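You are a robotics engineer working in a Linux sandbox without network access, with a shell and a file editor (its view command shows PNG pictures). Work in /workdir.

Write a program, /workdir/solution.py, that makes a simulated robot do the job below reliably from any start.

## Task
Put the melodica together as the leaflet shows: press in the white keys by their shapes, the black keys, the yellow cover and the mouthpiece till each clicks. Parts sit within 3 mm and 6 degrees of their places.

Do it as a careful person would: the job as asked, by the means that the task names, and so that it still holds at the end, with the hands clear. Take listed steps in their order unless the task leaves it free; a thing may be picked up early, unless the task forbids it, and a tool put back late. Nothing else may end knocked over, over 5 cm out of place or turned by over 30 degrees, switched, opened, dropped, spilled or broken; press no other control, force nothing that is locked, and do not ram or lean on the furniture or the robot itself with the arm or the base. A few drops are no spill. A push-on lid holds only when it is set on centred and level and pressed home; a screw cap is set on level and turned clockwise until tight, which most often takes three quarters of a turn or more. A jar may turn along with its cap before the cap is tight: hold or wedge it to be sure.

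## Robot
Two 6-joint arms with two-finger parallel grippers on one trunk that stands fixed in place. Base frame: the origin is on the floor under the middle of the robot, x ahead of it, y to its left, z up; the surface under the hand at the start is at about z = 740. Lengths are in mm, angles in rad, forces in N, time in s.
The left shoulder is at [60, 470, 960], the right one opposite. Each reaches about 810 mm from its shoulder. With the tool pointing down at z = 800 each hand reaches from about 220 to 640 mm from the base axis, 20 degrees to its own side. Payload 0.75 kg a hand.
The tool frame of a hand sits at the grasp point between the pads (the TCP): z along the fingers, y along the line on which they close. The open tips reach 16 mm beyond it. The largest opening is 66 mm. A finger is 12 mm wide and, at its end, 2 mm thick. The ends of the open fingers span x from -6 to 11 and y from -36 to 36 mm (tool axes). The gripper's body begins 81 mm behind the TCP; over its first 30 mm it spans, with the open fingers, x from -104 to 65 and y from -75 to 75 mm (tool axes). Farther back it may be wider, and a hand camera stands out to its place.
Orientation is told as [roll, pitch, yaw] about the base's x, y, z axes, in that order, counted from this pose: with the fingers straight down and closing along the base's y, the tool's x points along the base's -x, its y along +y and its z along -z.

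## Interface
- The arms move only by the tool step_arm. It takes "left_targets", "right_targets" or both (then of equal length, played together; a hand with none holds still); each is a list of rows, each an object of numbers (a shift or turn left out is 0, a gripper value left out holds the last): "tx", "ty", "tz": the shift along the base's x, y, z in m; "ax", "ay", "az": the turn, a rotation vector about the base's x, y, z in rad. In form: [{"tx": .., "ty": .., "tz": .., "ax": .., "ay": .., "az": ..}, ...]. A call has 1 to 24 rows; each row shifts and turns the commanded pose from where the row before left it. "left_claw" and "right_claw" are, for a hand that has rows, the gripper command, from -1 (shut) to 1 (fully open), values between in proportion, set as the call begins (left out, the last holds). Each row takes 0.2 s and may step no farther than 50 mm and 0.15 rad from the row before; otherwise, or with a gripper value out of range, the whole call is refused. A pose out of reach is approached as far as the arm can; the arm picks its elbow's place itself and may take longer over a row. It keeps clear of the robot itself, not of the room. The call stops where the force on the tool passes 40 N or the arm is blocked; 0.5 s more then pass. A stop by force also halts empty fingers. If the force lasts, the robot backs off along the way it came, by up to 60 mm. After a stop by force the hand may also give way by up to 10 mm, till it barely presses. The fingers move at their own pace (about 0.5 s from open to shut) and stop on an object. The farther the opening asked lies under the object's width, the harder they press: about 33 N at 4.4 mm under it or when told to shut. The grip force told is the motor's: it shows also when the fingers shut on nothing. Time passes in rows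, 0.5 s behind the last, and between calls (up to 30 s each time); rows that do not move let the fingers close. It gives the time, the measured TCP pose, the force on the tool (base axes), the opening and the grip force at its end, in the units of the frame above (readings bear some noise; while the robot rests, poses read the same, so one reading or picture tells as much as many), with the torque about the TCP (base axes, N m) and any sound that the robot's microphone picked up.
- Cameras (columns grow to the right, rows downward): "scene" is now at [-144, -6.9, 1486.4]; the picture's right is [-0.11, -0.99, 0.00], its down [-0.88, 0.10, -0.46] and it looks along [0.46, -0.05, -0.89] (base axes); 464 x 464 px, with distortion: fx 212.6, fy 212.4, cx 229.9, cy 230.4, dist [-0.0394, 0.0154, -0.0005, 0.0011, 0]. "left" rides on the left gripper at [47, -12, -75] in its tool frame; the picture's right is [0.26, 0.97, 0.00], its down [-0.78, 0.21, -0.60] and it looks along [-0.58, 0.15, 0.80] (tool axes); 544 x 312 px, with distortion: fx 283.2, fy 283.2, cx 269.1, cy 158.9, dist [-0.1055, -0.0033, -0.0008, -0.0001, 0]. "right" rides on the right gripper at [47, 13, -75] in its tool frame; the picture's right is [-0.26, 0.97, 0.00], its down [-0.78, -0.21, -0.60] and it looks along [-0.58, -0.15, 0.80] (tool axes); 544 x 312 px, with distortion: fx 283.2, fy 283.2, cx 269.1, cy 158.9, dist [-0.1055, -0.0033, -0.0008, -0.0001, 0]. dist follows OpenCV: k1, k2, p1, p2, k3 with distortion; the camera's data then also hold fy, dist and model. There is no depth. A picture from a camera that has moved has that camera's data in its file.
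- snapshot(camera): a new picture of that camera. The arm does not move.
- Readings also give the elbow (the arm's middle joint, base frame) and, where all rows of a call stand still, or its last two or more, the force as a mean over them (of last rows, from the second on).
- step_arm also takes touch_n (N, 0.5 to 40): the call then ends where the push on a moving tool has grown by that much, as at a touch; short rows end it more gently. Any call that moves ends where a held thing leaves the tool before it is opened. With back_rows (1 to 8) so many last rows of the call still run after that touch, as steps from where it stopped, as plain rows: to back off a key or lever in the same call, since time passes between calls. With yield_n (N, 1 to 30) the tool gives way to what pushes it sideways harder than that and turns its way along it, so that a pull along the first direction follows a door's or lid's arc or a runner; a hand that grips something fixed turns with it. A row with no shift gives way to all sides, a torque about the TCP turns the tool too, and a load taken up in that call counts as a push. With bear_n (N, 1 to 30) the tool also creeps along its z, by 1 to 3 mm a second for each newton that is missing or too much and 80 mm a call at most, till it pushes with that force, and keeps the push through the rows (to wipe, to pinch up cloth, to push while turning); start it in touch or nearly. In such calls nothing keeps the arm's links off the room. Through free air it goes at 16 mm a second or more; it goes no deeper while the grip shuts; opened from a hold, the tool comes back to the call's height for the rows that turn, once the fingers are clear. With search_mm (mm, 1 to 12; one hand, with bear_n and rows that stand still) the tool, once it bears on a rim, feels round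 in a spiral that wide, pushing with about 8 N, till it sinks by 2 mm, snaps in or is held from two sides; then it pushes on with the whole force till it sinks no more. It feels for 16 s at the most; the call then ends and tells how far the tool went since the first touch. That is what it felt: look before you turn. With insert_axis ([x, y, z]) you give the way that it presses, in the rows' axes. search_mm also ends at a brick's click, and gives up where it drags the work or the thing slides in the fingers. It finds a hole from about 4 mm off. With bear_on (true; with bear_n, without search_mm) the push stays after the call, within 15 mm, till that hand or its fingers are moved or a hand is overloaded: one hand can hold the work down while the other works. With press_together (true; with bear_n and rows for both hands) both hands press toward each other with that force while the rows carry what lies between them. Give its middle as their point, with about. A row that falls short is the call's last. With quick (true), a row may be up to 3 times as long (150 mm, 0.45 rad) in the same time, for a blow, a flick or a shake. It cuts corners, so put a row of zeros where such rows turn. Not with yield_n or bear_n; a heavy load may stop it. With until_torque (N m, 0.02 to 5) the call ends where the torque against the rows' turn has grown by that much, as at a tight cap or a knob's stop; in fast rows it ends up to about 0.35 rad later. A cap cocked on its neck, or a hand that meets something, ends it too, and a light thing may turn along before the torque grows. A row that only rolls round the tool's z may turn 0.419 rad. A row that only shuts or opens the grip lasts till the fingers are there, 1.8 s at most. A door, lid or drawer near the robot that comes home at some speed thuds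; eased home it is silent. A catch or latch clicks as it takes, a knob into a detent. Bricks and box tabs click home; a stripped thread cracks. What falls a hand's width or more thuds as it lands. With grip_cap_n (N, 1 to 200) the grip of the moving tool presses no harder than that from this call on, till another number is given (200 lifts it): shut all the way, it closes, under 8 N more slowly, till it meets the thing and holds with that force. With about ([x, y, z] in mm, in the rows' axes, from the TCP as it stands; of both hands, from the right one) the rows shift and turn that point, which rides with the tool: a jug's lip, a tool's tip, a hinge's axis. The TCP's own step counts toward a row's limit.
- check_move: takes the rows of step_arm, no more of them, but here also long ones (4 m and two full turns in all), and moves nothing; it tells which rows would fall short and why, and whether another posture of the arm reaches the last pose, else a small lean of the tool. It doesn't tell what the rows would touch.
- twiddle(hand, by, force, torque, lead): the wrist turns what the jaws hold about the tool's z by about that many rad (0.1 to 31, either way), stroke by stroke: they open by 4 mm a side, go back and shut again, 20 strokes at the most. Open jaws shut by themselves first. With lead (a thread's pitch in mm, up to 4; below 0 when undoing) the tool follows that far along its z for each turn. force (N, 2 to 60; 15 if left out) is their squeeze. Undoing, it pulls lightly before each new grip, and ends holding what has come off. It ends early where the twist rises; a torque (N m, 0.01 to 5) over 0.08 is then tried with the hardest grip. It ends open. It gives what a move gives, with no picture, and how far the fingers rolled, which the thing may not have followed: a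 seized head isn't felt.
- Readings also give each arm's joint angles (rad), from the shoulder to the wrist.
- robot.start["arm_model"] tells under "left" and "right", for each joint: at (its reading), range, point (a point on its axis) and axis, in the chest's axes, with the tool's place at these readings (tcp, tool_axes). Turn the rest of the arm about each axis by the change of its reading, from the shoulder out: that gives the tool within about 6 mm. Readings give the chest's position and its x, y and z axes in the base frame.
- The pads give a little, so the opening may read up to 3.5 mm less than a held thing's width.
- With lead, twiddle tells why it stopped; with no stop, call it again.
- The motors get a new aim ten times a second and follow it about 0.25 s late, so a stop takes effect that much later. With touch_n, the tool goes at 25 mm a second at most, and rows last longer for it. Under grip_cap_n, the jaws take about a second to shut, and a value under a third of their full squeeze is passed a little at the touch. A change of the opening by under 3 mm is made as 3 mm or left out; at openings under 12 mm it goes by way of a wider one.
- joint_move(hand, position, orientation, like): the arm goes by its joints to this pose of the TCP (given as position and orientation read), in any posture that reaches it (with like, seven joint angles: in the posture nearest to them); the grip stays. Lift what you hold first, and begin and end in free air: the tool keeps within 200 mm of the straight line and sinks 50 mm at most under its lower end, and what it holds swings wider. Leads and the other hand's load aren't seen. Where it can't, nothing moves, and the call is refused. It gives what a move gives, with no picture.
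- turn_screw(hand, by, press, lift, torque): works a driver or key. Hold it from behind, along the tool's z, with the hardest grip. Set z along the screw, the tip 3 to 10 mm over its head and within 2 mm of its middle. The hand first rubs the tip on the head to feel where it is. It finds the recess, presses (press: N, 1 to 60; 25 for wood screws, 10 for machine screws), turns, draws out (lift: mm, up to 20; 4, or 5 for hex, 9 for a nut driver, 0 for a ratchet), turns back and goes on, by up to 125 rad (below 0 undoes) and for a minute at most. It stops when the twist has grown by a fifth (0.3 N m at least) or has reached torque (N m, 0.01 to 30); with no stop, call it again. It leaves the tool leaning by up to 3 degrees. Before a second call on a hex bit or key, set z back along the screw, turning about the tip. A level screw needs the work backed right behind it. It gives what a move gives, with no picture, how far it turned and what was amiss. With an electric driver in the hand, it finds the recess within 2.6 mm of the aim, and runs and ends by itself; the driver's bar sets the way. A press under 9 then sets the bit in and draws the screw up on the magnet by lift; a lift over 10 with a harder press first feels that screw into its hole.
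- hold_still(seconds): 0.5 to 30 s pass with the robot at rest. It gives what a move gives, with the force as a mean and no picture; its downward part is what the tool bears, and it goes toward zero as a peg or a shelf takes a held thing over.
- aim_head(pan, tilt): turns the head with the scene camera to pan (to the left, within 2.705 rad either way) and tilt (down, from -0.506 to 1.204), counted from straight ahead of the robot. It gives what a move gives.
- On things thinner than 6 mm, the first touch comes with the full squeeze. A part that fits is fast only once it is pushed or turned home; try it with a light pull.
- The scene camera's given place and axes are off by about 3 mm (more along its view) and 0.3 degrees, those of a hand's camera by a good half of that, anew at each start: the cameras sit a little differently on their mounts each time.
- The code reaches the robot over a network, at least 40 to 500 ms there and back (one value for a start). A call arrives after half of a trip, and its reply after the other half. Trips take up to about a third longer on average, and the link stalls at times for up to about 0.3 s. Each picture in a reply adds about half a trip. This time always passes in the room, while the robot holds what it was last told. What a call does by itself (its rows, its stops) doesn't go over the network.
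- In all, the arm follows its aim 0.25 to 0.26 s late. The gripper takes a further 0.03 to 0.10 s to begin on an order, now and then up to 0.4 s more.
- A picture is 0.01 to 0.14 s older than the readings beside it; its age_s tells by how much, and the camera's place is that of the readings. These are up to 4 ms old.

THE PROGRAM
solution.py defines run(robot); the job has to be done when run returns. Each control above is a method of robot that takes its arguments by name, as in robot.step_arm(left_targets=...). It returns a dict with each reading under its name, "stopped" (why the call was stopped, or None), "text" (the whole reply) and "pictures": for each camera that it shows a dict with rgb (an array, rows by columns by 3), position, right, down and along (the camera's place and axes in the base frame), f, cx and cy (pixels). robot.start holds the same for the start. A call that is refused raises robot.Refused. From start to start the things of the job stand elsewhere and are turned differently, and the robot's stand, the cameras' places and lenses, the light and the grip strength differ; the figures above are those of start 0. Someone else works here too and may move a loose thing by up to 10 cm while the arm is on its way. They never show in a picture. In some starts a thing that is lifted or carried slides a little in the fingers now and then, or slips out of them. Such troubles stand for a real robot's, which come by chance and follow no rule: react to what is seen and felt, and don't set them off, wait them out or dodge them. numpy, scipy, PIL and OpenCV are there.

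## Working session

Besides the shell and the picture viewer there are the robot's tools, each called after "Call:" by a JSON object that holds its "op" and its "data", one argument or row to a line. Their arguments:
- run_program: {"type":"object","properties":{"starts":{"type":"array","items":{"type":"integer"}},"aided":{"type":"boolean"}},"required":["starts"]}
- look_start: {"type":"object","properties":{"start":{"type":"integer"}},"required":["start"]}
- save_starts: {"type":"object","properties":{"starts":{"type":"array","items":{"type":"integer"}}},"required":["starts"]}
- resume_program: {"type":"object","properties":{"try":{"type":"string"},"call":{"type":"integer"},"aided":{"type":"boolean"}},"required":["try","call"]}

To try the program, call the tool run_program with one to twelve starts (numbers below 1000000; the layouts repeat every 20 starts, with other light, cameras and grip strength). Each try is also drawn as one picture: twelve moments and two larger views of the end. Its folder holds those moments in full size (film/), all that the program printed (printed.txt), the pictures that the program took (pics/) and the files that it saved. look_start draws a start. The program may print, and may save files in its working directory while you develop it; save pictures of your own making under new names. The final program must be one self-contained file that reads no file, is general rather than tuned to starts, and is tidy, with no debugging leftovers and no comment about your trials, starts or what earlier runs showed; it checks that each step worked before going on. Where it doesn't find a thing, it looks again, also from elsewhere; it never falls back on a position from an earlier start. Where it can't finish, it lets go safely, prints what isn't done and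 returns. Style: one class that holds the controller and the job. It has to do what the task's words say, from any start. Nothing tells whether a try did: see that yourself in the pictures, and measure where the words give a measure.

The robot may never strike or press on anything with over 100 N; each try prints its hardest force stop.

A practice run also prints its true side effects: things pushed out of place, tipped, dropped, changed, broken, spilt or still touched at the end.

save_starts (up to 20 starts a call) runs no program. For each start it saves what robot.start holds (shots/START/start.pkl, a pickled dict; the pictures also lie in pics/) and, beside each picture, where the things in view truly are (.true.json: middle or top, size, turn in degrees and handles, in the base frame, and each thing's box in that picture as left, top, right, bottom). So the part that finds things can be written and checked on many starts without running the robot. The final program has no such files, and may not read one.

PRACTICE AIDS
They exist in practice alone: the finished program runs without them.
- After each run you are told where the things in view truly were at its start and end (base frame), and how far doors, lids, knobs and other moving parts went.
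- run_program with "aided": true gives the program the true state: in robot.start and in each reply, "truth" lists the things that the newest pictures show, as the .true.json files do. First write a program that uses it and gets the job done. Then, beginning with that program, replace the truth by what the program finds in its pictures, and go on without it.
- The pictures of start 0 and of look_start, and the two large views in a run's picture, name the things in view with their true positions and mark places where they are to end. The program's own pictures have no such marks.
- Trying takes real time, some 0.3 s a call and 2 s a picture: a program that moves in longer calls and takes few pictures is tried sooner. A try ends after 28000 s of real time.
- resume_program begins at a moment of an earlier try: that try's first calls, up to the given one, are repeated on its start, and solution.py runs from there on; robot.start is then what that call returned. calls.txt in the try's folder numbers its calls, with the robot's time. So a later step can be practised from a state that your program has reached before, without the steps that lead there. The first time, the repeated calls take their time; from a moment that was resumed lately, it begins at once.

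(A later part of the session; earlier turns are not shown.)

View /workdir/v/m0.jpg

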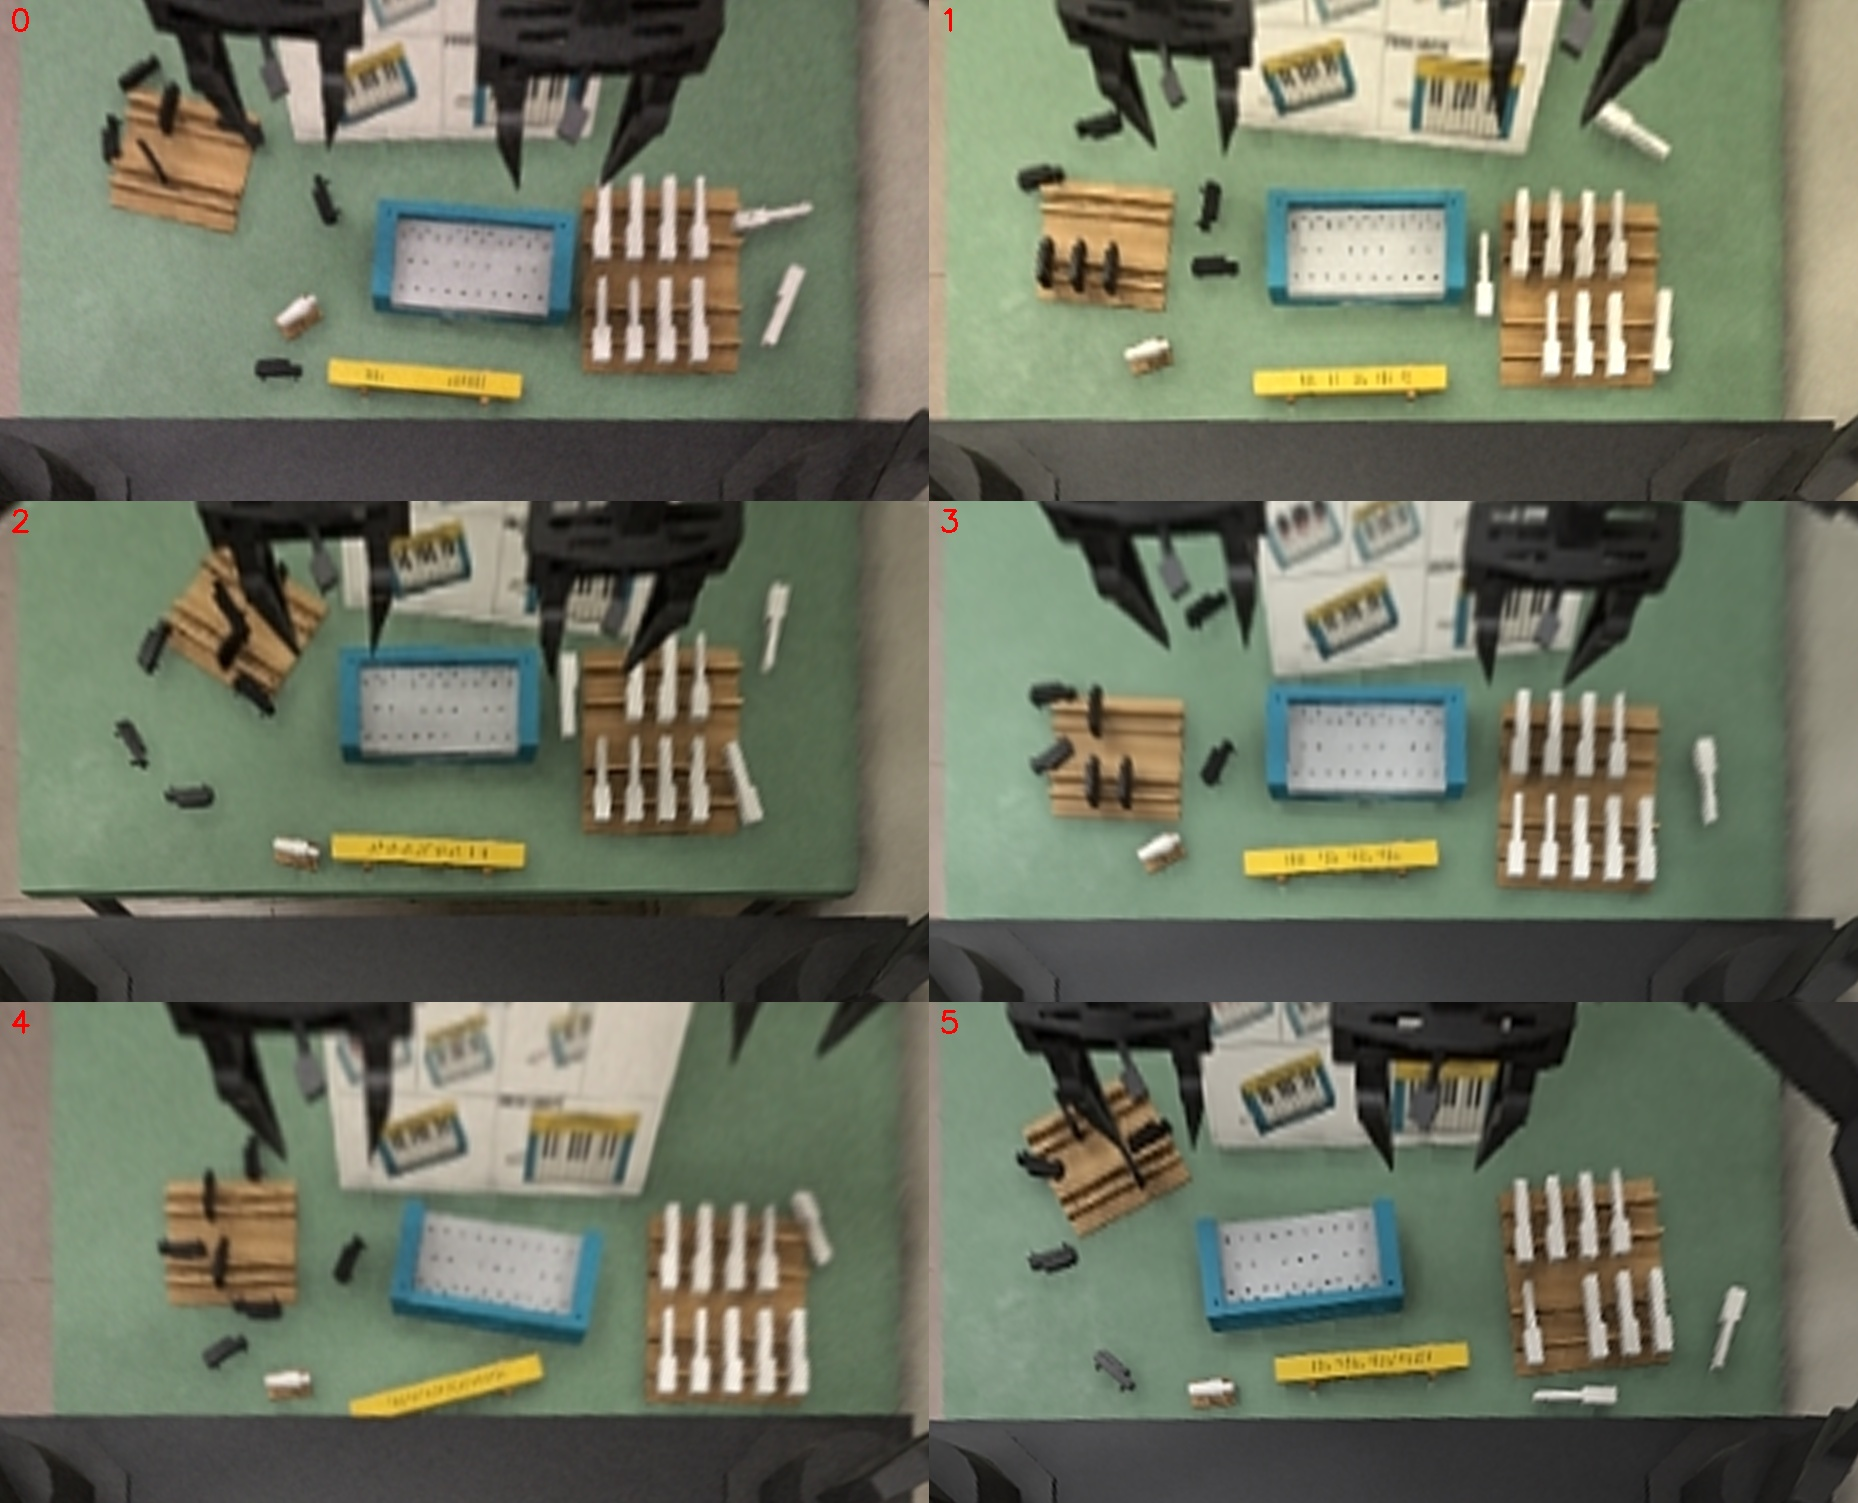

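View /workdir/v/m6.jpg

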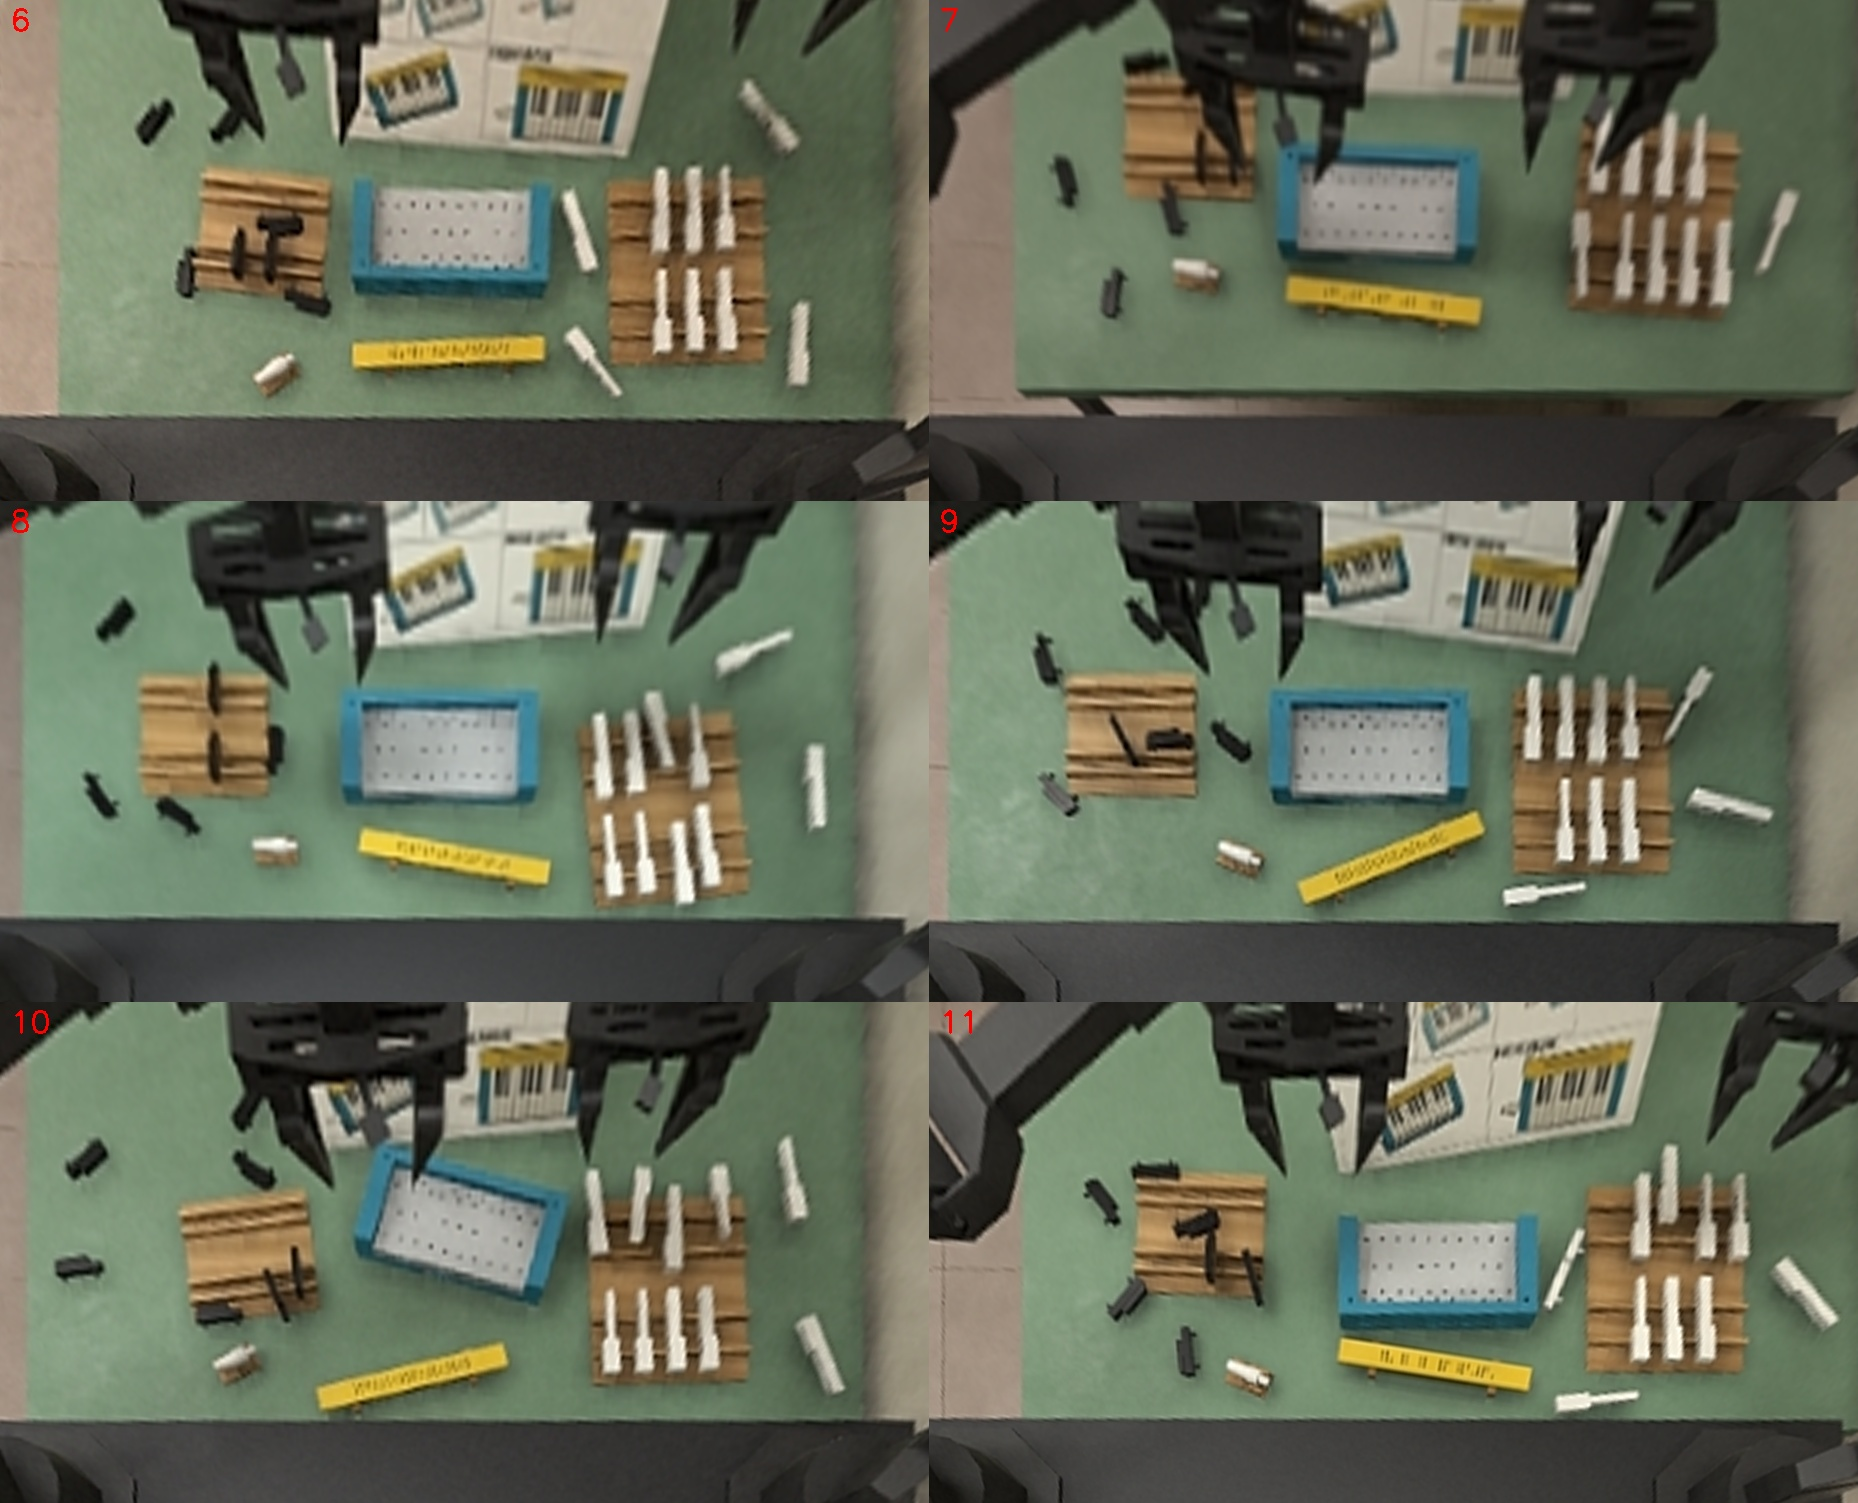

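View /workdir/v/m12.jpg

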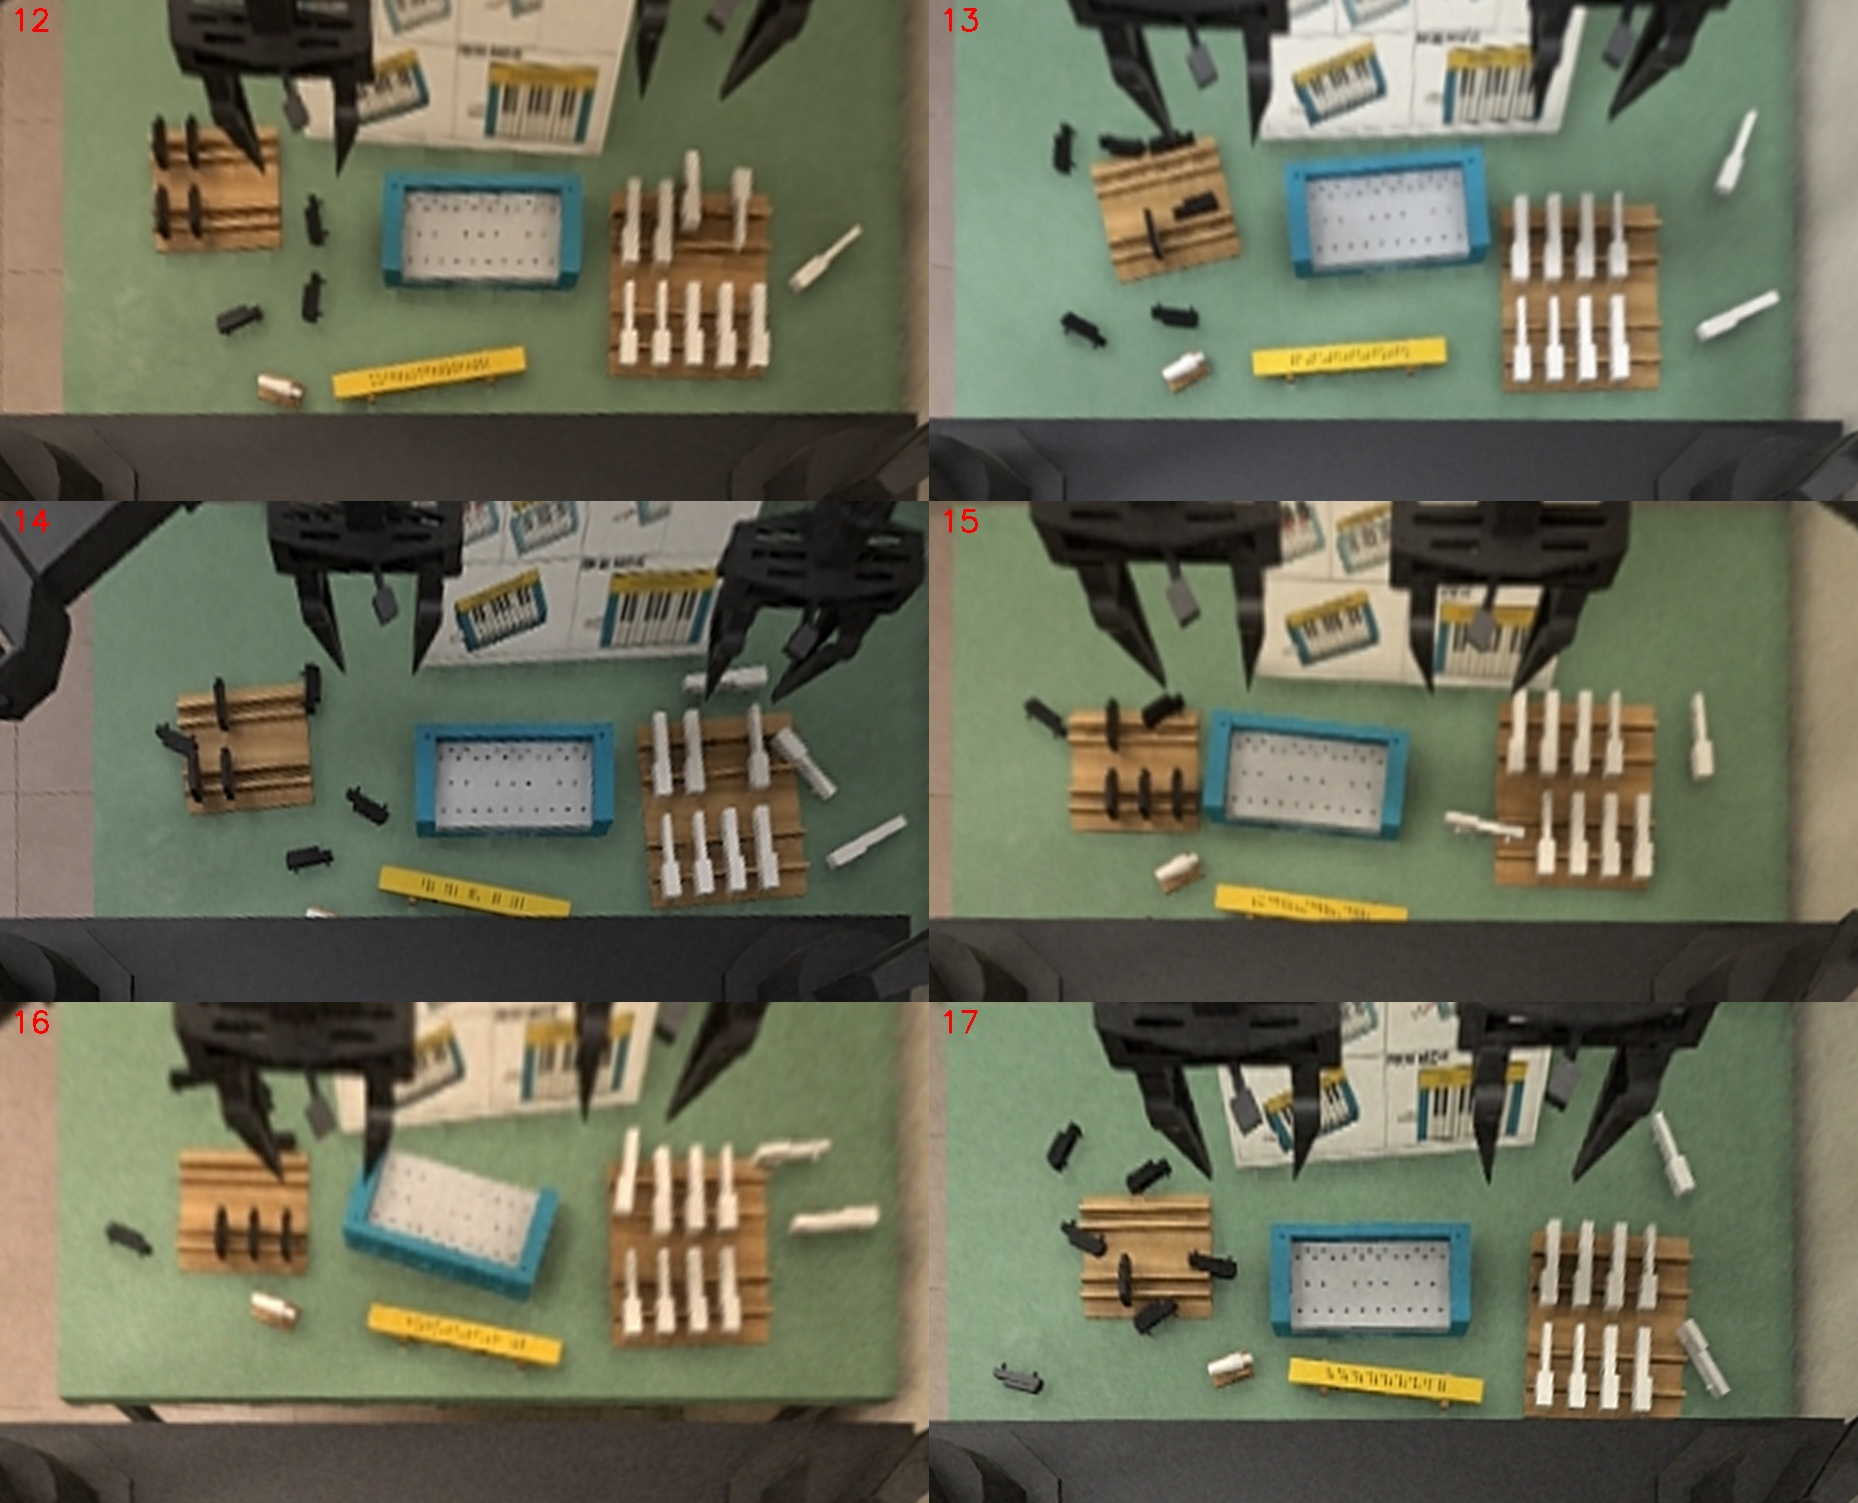

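```bash
cd /workdir; cat > solution.py <<'E'
import numpy as np, pickle, os, time
from scipy.spatial.transform import Rotation as Rot
R0=np.diag([-1.,1,-1])
def Rof(o): return Rot.from_euler('xyz',o).as_matrix()@R0
class C:
    def __init__(s,robot):
        s.r=robot; s.last=robot.start; s.log=[]
    def pose(s,h): return np.array(s.last[h+'_position']),Rof(s.last[h+'_orientation'])
    def go(s,h,p,o,**kw):
        p0,Ra=s.pose(h); R=Rof(o)
        d=np.array(p)-p0; w=Rot.from_matrix(R@Ra.T).as_rotvec()
        n=int(max(np.linalg.norm(d)/45,np.linalg.norm(w)/0.14))+1
        row=dict(zip(['tx','ty','tz','ax','ay','az'],map(float,list(d/n/1000)+list(w/n))))
        t=time.time()
        s.last=s.r.step_arm(**{h+'_targets':[row]*n},**kw)
        print('go',h,p,o,n,'->',s.last[h+'_position'],s.last[h+'_orientation'],s.last['stopped'],list(s.last['pictures']),s.last['time_s'],round(time.time()-t,2))
    def snap(s,c):
        t=time.time()
        r=s.r.snapshot(camera=c); s.log.append(r); print('snap',time.time()-t)
def run(robot):
    c=C(robot)
    print([m for m in dir(robot) if m[0]!='_'])
    c.go('left',[300,450,950],[0,0,0])
    print(c.last['text'])
    c.go('right',[300,-450,950],[0,0,0])
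    c.snap('scene'); print(c.log[-1]['text']); print(c.log[-1].keys())
    for t in c.log[-1]['truth']: print(t)
    c.snap('right')
    c.go('right',[450,-100,980],[0,-0.4,0.16]); c.snap('right')
    c.go('right',[560,-100,940],[0,-0.5,0.16]); c.snap('right')
    c.go('right',[560,50,940],[0.3,-0.6,0.16]); c.snap('right')
    c.go('right',[430,-100,880],[0,0,0]); c.snap('right')
    c.go('right',[430,-100,810],[0,0,0]); c.snap('right')
    c.go('right',[348,-310,810],[0,0,0]); c.snap('right')
    c.go('right',[373,-497,800],[0,0,1.2]); c.snap('right')
    c.go('right',[505,-489,800],[0,0,0]); c.snap('right')
    c.go('right',[300,-450,950],[0,0,0])
    c.go('left',[288,209,800],[0,0,0]); c.snap('left')
    c.go('left',[360,180,810],[0,0,0]); c.snap('left')
    c.go('left',[430,90,810],[0,-0.4,-1.57]); c.snap('left')
    c.go('left',[280,100,810],[0,-0.4,-1.57]); c.snap('left')
    pickle.dump(c.log,open('log.pkl','wb'))
E
```

```text
(no output)
```

Call:
{"op": "run_program", "data": {
  "starts": [0],
  "aided": true
}}

```text
start 0: the program ran to its end; ended at 30 s after 29 calls; force stops 0; side effects: none; picture: runs/003_start0/film.png
truly, at the start (base frame, mm): melodica body middle [430.0, -65.0, 758.0], turned -94.0 degrees; white melodica key middle [348.0, -378.0, 758.0], turned -90.0 degrees; white melodica key middle [348.0, -243.0, 758.0], turned -90.0 degrees; white melodica key middle [488.0, -333.0, 758.0], turned -90.0 degrees; white melodica key middle [373.0, -497.0, 750.0], turned 67.0 degrees; white melodica key middle [348.0, -288.0, 758.0], turned -90.0 degrees; white melodica key middle [488.0, -378.0, 758.0], turned -90.0 degrees; white melodica key middle [488.0, -243.0, 758.0], turned -90.0 degrees; white melodica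 key middle [348.0, -333.0, 758.0], turned -90.0 degrees; white melodica key middle [505.0, -489.0, 753.0], turned 12.0 degrees; white melodica key middle [488.0, -288.0, 758.0], turned -90.0 degrees; black melodica key middle [612.0, 443.0, 748.0], turned 76.0 degrees; black melodica key middle [567.0, 380.0, 762.0], turned -58.0 degrees; black melodica key middle [288.0, 209.0, 745.0], turned 2.0 degrees; black melodica key middle [531.0, 143.0, 745.0], turned 113.0 degrees; black melodica key middle [703.0, 405.0, 749.0], turned 40.0 degrees
truly, at the end (base frame, mm): melodica body middle [430.0, -65.0, 758.0], turned -94.0 degrees; white melodica key middle [348.0, -378.0, 758.0], turned -90.0 degrees; white melodica key middle [348.0, -243.0, 758.0], turned -90.0 degrees; white melodica key middle [488.0, -333.0, 758.0], turned -90.0 degrees; white melodica key middle [373.0, -497.0, 750.0], turned 67.0 degrees; white melodica key middle [348.0, -288.0, 758.0], turned -90.0 degrees; white melodica key middle [488.0, -378.0, 758.0], turned -90.0 degrees; white melodica key middle [488.0, -243.0, 758.0], turned -90.0 degrees; white melodica key middle [348.0, -333.0, 758.0], turned -90.0 degrees; white melodica key middle [505.0, -489.0, 753.0], turned 12.0 degrees; white melodica key middle [488.0, -288.0, 758.0], turned -90.0 degrees; black melodica key middle [612.0, 443.0, 748.0], turned 76.0 degrees; black melodica key middle [567.0, 380.0, 762.0], turned -58.0 degrees; black melodica key middle [288.0, 209.0, 745.0], turned 2.0 degrees; black melodica key middle [531.0, 143.0, 745.0], turned 113.0 degrees; black melodica key middle [703.0, 405.0, 749.0], turned 40.0 degrees
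 [20.0, 112.0, 21.0], 'yaw': -90.0, 'tilt': 0, 'foot_top_z': [748.0, 769.0]}
{'name': 'black melodica key', 'centre': [612.0, 443.0, 748.0], 'size': [10.0, 66.0, 30.0], 'yaw': 76.0, 'tilt': 99, 'foot_top_z': [739.0, 757.0]}
{'name': 'black melodica key', 'centre': [567.0, 380.0, 762.0], 'size': [10.0, 66.0, 30.0], 'yaw': -58.0, 'tilt': 8, 'foot_top_z': [744.0, 781.0]}
{'name': 'black melodica key', 'centre': [288.0, 209.0, 745.0], 'size': [10.0, 66.0, 30.0], 'yaw': 2.0, 'tilt': 90, 'foot_top_z': [740.0, 750.0]}
{'name': 'black melodica key', 'centre': [531.0, 143.0, 745.0], 'size': [10.0, 66.0, 30.0], 'yaw': 113.0, 'tilt': 90, 'foot_top_z': [740.0, 750.0]}
{'name': 'black melodica key', 'centre': [703.0, 405.0, 749.0], 'size': [10.0, 66.0, 30.0], 'yaw': 40.0, 'tilt': 107, 'foot_top_z': [740.0, 758.0]}
snap 0.5626029968261719
go right [450, -100, 980] [0, -0.4, 0.16] 9 -> [446.8, -102.7, 972.8] [-0.009, -0.398, 0.171] None [] 7.0 1.51
snap 0.5782566070556641
go right [560, -100, 940] [0, -0.5, 0.16] 3 -> [557.8, -105.0, 941.5] [0.0, -0.49, 0.152] None [] 8.3 0.78
snap 0.38846898078918457
go right [560, 50, 940] [0.3, -0.6, 0.16] 4 -> [561.2, 24.0, 933.6] [0.242, -0.581, 0.161] None [] 10.2 1.19
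snap 0.7434127330780029
go right [430, -100, 880] [0, 0, 0] 5 -> [430.2, -99.5, 875.3] [-0.01, -0.01, 0.002] None [] 12.0 1.03
snap 0.5220644474029541
go right [430, -100, 810] [0, 0, 0] 2 -> [429.1, -100.1, 830.4] [0.015, -0.014, -0.008] None [] 13.1 0.71
snap 0.501244068145752
go right [348, -310, 810] [0, 0, 0] 6 -> [347.7, -309.3, 808.3] [0.0, 0.019, -0.002] None [] 15.0 1.17
snap 0.5654301643371582
go right [373, -497, 800] [0, 0, 1.2] 9 -> [370.6, -496.2, 801.8] [0.023, -0.017, 1.202] None [] 17.5 1.58
snap 0.7203783988952637
go right [505, -489, 800] [0, 0, 0] 9 -> [502.8, -490.1, 797.5] [-0.01, 0.009, 0.007] None [] 20.0 1.61
snap 0.5339052677154541
go right [300, -450, 950] [0, 0, 0] 6 -> [307.0, -453.0, 949.9] [-0.003, -0.003, 0.0] None [] 21.9 1.15
go left [288, 209, 800] [0, 0, 0] 7 -> [283.7, 215.2, 794.9] [0.002, 0.002, -0.002] None [] 23.9 1.22
snap 0.7366588115692139
go left [360, 180, 810] [0, 0, 0] 2 -> [360.6, 177.5, 809.5] [0.0, -0.002, 0.002] None [] 25.0 0.67
snap 0.4641103744506836
go left [430, 90, 810] [0, -0.4, -1.57] 12 -> [430.0, 88.6, 807.3] [-0.024, -0.4, -1.567] None [] 28.4 2.05
snap 0.5877566337585449
go left [280, 100, 810] [0, -0.4, -1.57] 4 -> [283.0, 101.3, 808.4] [-0.007, -0.389, -1.576] None [] 29.9 0.93
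snap 0.6721363067626953
```

```bash
cd /workdir; ls runs/003_start0 runs/003_start0/*/; head -45 runs/003_start0/printed.txt | cut -c1-400; head -5 runs/003_start0/calls.txt | cut -c1-300; cat > sheet.py <<'E'
import sys,cv2,numpy as np
def sheet(files,out,cols=3,sc=1.0,labels=None):
    ims=[]
    for i,f in enumerate(files):
        im=cv2.imread(f) if isinstance(f,str) else f.copy()
        im=cv2.resize(im,None,fx=sc,fy=sc,interpolation=cv2.INTER_CUBIC)
        t=labels[i] if labels else (f.split('/')[-1][:-4] if isinstance(f,str) else str(i))
        cv2.putText(im,t,(5,16),0,0.5,(0,0,255),1); ims.append(im)
    H=max(i.shape[0] for i in ims);W=max(i.shape[1] for i in ims)
    rows=(len(ims)+cols-1)//cols
    o=np.zeros((rows*H,cols*W,3),np.uint8)
    for k,im in enumerate(ims): o[k//cols*H:k//cols*H+im.shape[0],k%cols*W:k%cols*W+im.shape[1]]=im
    cv2.imwrite(out,o)
if __name__=='__main__': sheet(sys.argv[4:],sys.argv[1],int(sys.argv[2]),float(sys.argv[3]))
E
python3 sheet.py v/a.jpg 2 1.75 $(ls runs/003_start0/pics/*right.png | sed -n 3,10p)
```

```text
runs/003_start0:
calls.txt
film
film.png
log.pkl
pics
printed.txt
solution.py

runs/003_start0/film/:
00_0s.png
01_4s.png
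02_4s.png
03_10s.png
04_10s.png
05_18s.png
06_18s.png
07_24s.png
08_24s.png
09_30s.png
10_30s.png
11_30s.png

runs/003_start0/pics/:
000_left.json
000_left.png
000_right.json
000_right.png
000_scene.json
000_scene.png
003_scene.json
003_scene.png
004_right.json
004_right.png
006_right.json
006_right.png
008_right.json
008_right.png
011_right.json
011_right.png
013_right.json
013_right.png
015_right.json
015_right.png
017_right.json
017_right.png
020_right.json
020_right.png
022_right.json
022_right.png
026_left.json
026_left.png
028_left.json
028_left.png
030_left.json
030_left.png
033_left.json
033_left.png
['Refused', 'start']
go left [300, 450, 950] [0, 0, 0] 8 -> [299.4, 450.8, 958.5] [-0.01, 0.0, 0.002] None [] 2.2 1.36
time_s: 2.2
left_position: [299.4, 450.8, 958.5]
left_orientation: [-0.01, 0.0, 0.002]
left_ft_force: [8.4, -0.4, 1.8]
left_wrist_torque: [0.09, 0.2, 0.0]
left_width: 65.9
left_finger_force: 0.1
left_joint angles: [0.072, -0.33, 0.0, 2.258, 0.01, 1.215, 0.07]
left_elbow: [18.8, 473.1, 1263.1]
right_position: [264.1, -116.2, 1073.4]
right_orientation: [-0.014, 0.007, 0.004]
right_ft_force: [-0.2, 0.5, 0.6]
right_wrist_torque: [0.01, 0.04, 0.03]
right_width: 65.9
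right_finger_force: 0.0
right_joint angles: [1.047, 0.183, 0.0, 1.292, 0.0, 1.684, 1.044]
right_elbow: [117.3, -372.2, 1243.9]
left joints allow a turn about the tool's z of: [2.967, -2.967]
chest position: [0.1, 0.0, 960.0]
chest axes: [[1.0, 0.0, 0.0], [0.0, 1.0, 0.0], [0.0, 0.0, 1.0]]
head pan, tilt: [-0.11, 1.094]
go right [300, -450, 950] [0, 0, 0] 8 -> [300.1, -448.2, 953.2] [0.011, 0.007, -0.002] None [] 4.4 1.47
snap 0.8536815643310547
taken
dict_keys(['stopped', 'text', 'taken', 'truth', 'pictures'])
{'name': 'melodica body', 'centre': [430.0, -65.0, 758.0], 'size': [270.0, 133.0, 37.0], 'yaw': -94.0, 'tilt': 0, 'foot_top_z': [740.0, 776.0]}
{'name': 'white melodica key', 'centre': [348.0, -378.0, 758.0], 'size': [20.0, 112.0, 21.0], 'yaw': -90.0, 'tilt': 0, 'foot_top_z': [748.0, 769.0]}
{'name': 'white melodica key', 'centre': [348.0, -243.0, 758.0], 'size': [20.0, 112.0, 21.0], 'yaw': -90.0, 'tilt': 0, 'foot_top_z': [748.0, 769.0]}
{'name': 'white melodica key', 'centre': [488.0, -333.0, 758.0], 'size': [20.0, 112.0, 21.0], 'yaw': -90.0, 'tilt': 0, 'foot_top_z': [748.0, 769.0]}
{'name': 'white melodica key', 'centre': [373.0, -497.0, 750.0], 'size': [20.0, 112.0, 21.0], 'yaw': 67.0, 'tilt': 0, 'foot_top_z': [740.0, 761.0]}
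{'name': 'white melodica key', 'centre': [348.0, -288.0, 758.0], 'size': [20.0, 112.0, 21.0], 'yaw': -90.0, 'tilt': 0, 'foot_top_z': [748.0, 769.0]}
{'name': 'white melodica key', 'centre': [488.0, -378.0, 758.0], 'size': [20.0, 112.0, 21.0], 'yaw': -90.0, 'tilt': 0, 'foot_top_z': [748.0, 769.0]}
{'name': 'white melodica key', 'centre': [488.0, -243.0, 758.0], 'size': [20.0, 112.0, 21.0], 'yaw': -90.0, 'tilt': 0, 'foot_top_z': [748.0, 769.0]}
{'name': 'white melodica key', 'centre': [348.0, -333.0, 758.0], 'size': [20.0, 112.0, 21.0], 'yaw': -90.0, 'tilt': 0, 'foot_top_z': [748.0, 769.0]}
{'name': 'white melodica key', 'centre': [505.0, -489.0, 753.0], 'size': [20.0, 112.0, 21.0], 'yaw': 12.0, 'tilt': 177, 'foot_top_z': [740.0, 767.0]}
{'name': 'white melodica key', 'centre': [488.0, -288.0, 758.0], 'size': [20.0, 112.0, 21.0], 'yaw': -90.0, 'tilt': 0, 'foot_top_z': [748.0, 769.0]}
{'name': 'black melodica key', 'centre': [612.0, 443.0, 748.0], 'size': [10.0, 66.0, 30.0], 'yaw': 76.0, 'tilt': 99, 'foot_top_z': [739.0, 757.0]}
{'name': 'black melodica key', 'centre': [567.0, 380.0, 762.0], 'size': [10.0, 66.0, 30.0], 'yaw': -58.0, 'tilt': 8, 'foot_top_z': [744.0, 781.0]}
{'name': 'black melodica key', 'centre': [288.0, 209.0, 745.0], 'size': [10.0, 66.0, 30.0], 'yaw': 2.0, 'tilt': 90, 'foot_top_z': [740.0, 750.0]}
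{'name': 'black melodica key', 'centre': [531.0, 143.0, 745.0], 'size': [10.0, 66.0, 30.0], 'yaw': 113.0, 'tilt': 90, 'foot_top_z': [740.0, 750.0]}
{'name': 'black melodica key', 'centre': [703.0, 405.0, 749.0], 'size': [10.0, 66.0, 30.0], 'yaw': 40.0, 'tilt': 107, 'foot_top_z': [740.0, 758.0]}
snap 0.5626029968261719
go right [450, -100, 980] [0, -0.4, 0.16] 9 -> [446.8, -102.7, 972.8] [-0.009, -0.398, 0.171] None [] 7.0 1.51
1 2.2 s step_arm
2 4.4 s step_arm
3 4.5 s snapshot
4 4.6 s snapshot
5 7.0 s step_arm
```

View /workdir/v/a.jpg

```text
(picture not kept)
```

View /workdir/runs/003_start0/film.png

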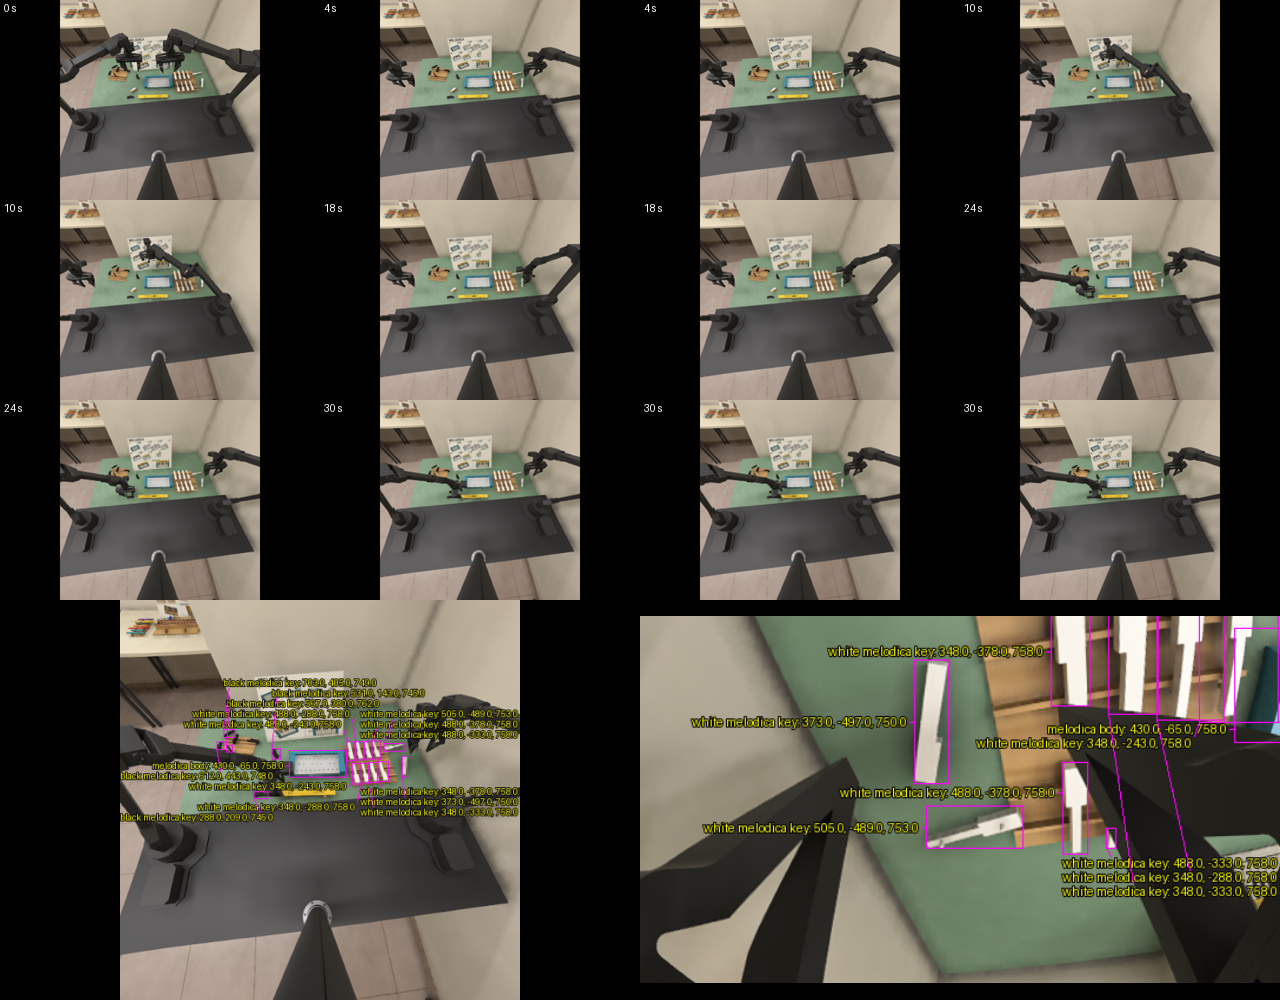

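```bash
cd /workdir; python3 sheet.py v/a.jpg 2 1.7 $(ls runs/003_start0/pics/*left.png | sed -n 2,5p)
```

```text
(no output)
```

View /workdir/v/a.jpg

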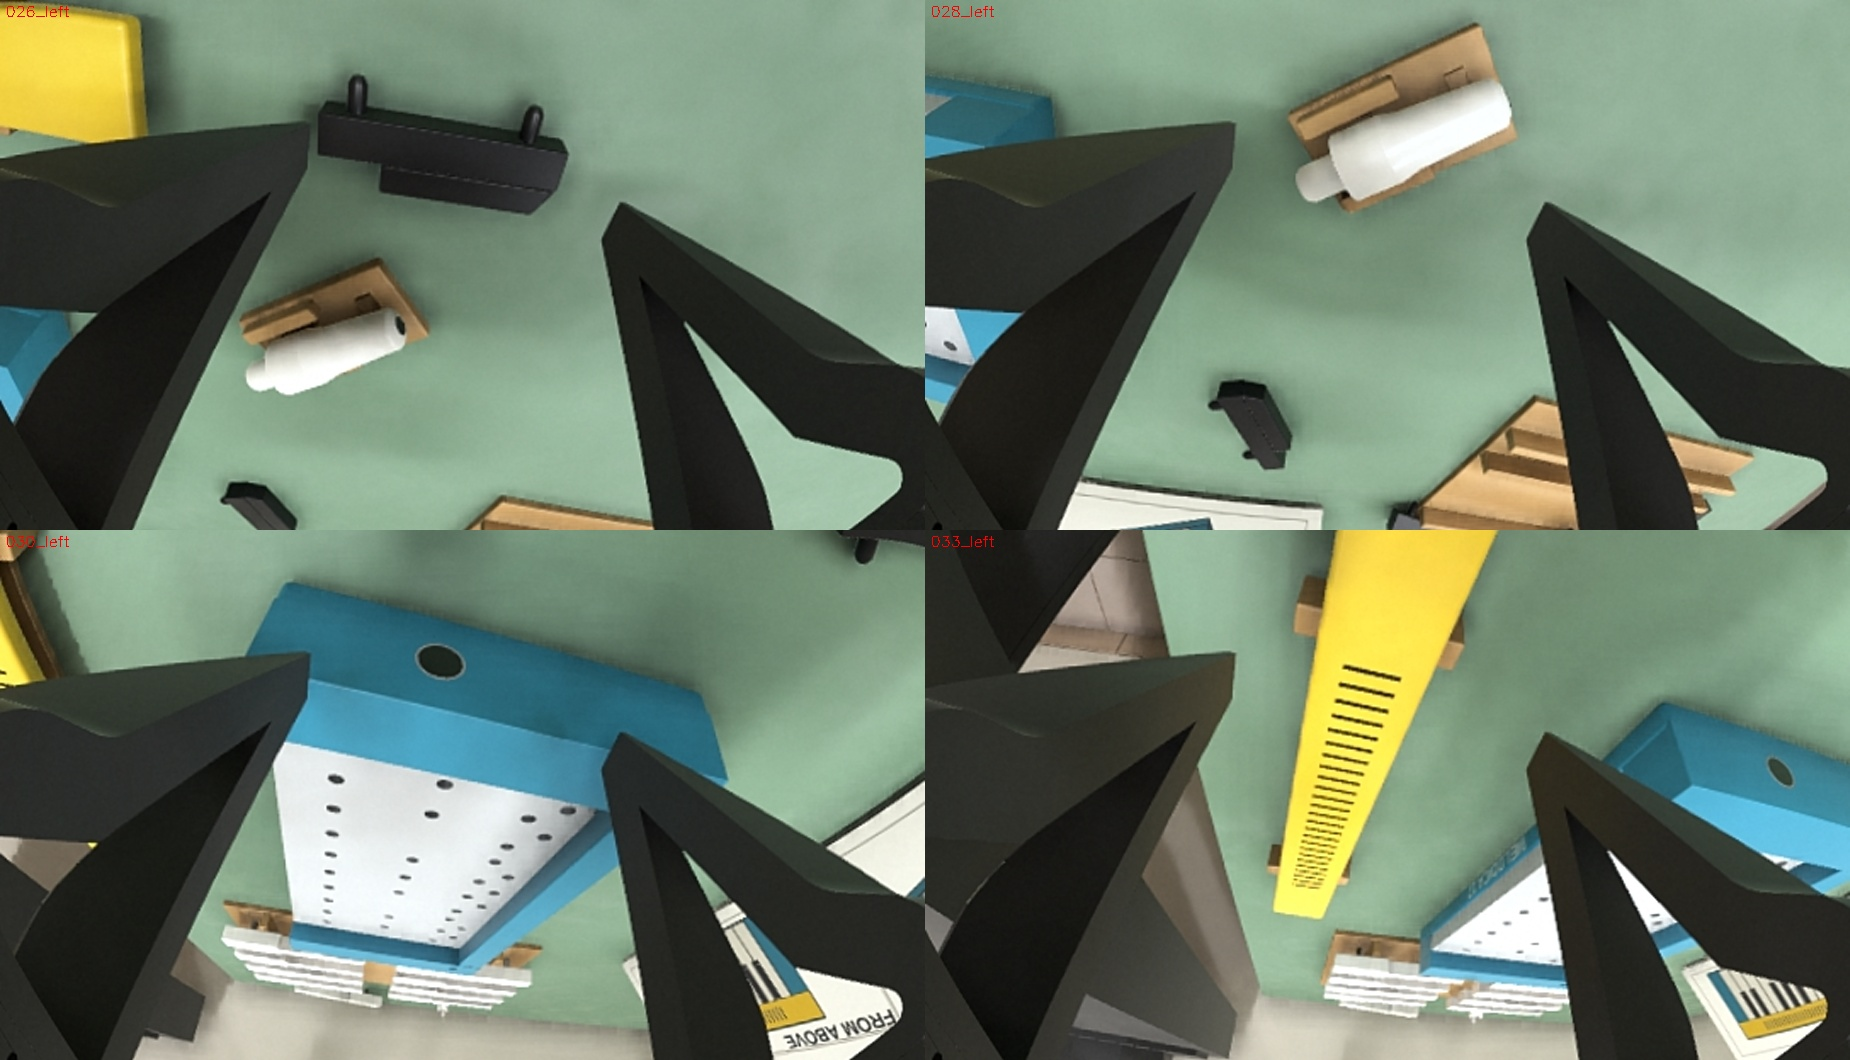

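```bash
cd /workdir; cat > devlib.py <<'E'
import numpy as np, pickle, os, time
from scipy.spatial.transform import Rotation as Rot
R0=np.diag([-1.,1,-1])
def Rof(o): return Rot.from_euler('xyz',o).as_matrix()@R0
KEYS=['tx','ty','tz','ax','ay','az']
def row(d=(0,0,0),w=(0,0,0)): return dict(zip(KEYS,map(float,list(np.array(d)/1000)+list(w))))
class C:
    def __init__(s,robot):
        s.r=robot; s.last=robot.start; s.log=[]
    def pose(s,h): return np.array(s.last[h+'_position']),Rof(s.last[h+'_orientation'])
    def rows(s,h,rows,tag='',**kw):
        s.last=s.r.step_arm(**{h+'_targets':rows},**kw)
        s.log.append(dict(kind='step',h=h,rows=rows,kw=kw,tag=tag,rep=s.last))
        return s.last
    def go(s,h,p,o,**kw):
        p0,Ra=s.pose(h); R=Rof(o) if np.ndim(o)==1 else o
        d=np.array(p)-p0; w=Rot.from_matrix(R@Ra.T).as_rotvec()
        n=int(max(np.linalg.norm(d)/40,np.linalg.norm(w)/0.14))+1
        s.rows(h,[row(d/n,w/n)]*n,tag='go',**kw)
        if s.last['stopped']: print('stopped',p,s.last['stopped'])
    def snap(s,c,tag=''):
        r=s.r.snapshot(camera=c); s.log.append(dict(kind='snap',h=c,tag=tag,pic=r['pictures'][c],rep=s.last,truth=r.get('truth')))
        return r['pictures'][c]
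    def save(s): pickle.dump(s.log,open('log.pkl','wb'))
E
cat devlib.py > solution.py; cat >> solution.py <<'E'
def run(robot):
    c=C(robot)
    print(os.getcwd(),os.path.exists('/workdir/devlib.py'),os.cpu_count(),time.time())
    b=[t for t in robot.start['truth'] if 'body' in t['name']][0]; B=np.array(b['centre'])
    c.go('left',[300,450,950],[0,0,0])
    rng=np.random.default_rng(1)
    for h,sg in(('right',-1),('left',1)):
        sh=np.array([60,470*sg,960]); n=0
        while n<22:
            o=[rng.uniform(-.4,.4),rng.uniform(-.5,.5),rng.uniform(-1.3,1.3)-sg*.4]
            R=Rof(o); d=rng.uniform(110,260)
            p=B+[rng.uniform(-20,20),rng.uniform(-60,60),0]-R@(np.array([-.58,.15*sg,.8])*d+[47,-12*sg,-75])
            if p[2]<815 or np.linalg.norm(p-200*R[:,2]-sh)>590: continue
            c.go(h,p,o); c.snap(h,'cal'); n+=1
        c.go(h,[B[0]-10,B[1]+60*sg,815],[0,-.4,0]); c.snap(h,'s')
        if h=='right':
            c.rows(h,[row()]*3,'zero'); c.snap(h,'s')
            for ax in range(3):
                for st in [1]*5+[-1]*5+[3,3,-3,-3]:
                    d=np.zeros(3); d[ax]=st
                    c.rows(h,[row(d)],'small'); c.snap(h,'s')
        c.go(h,[300,450*sg,950],[0,0,0])
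    c.save(); print(time.time())
E
```

```text
(no output)
```

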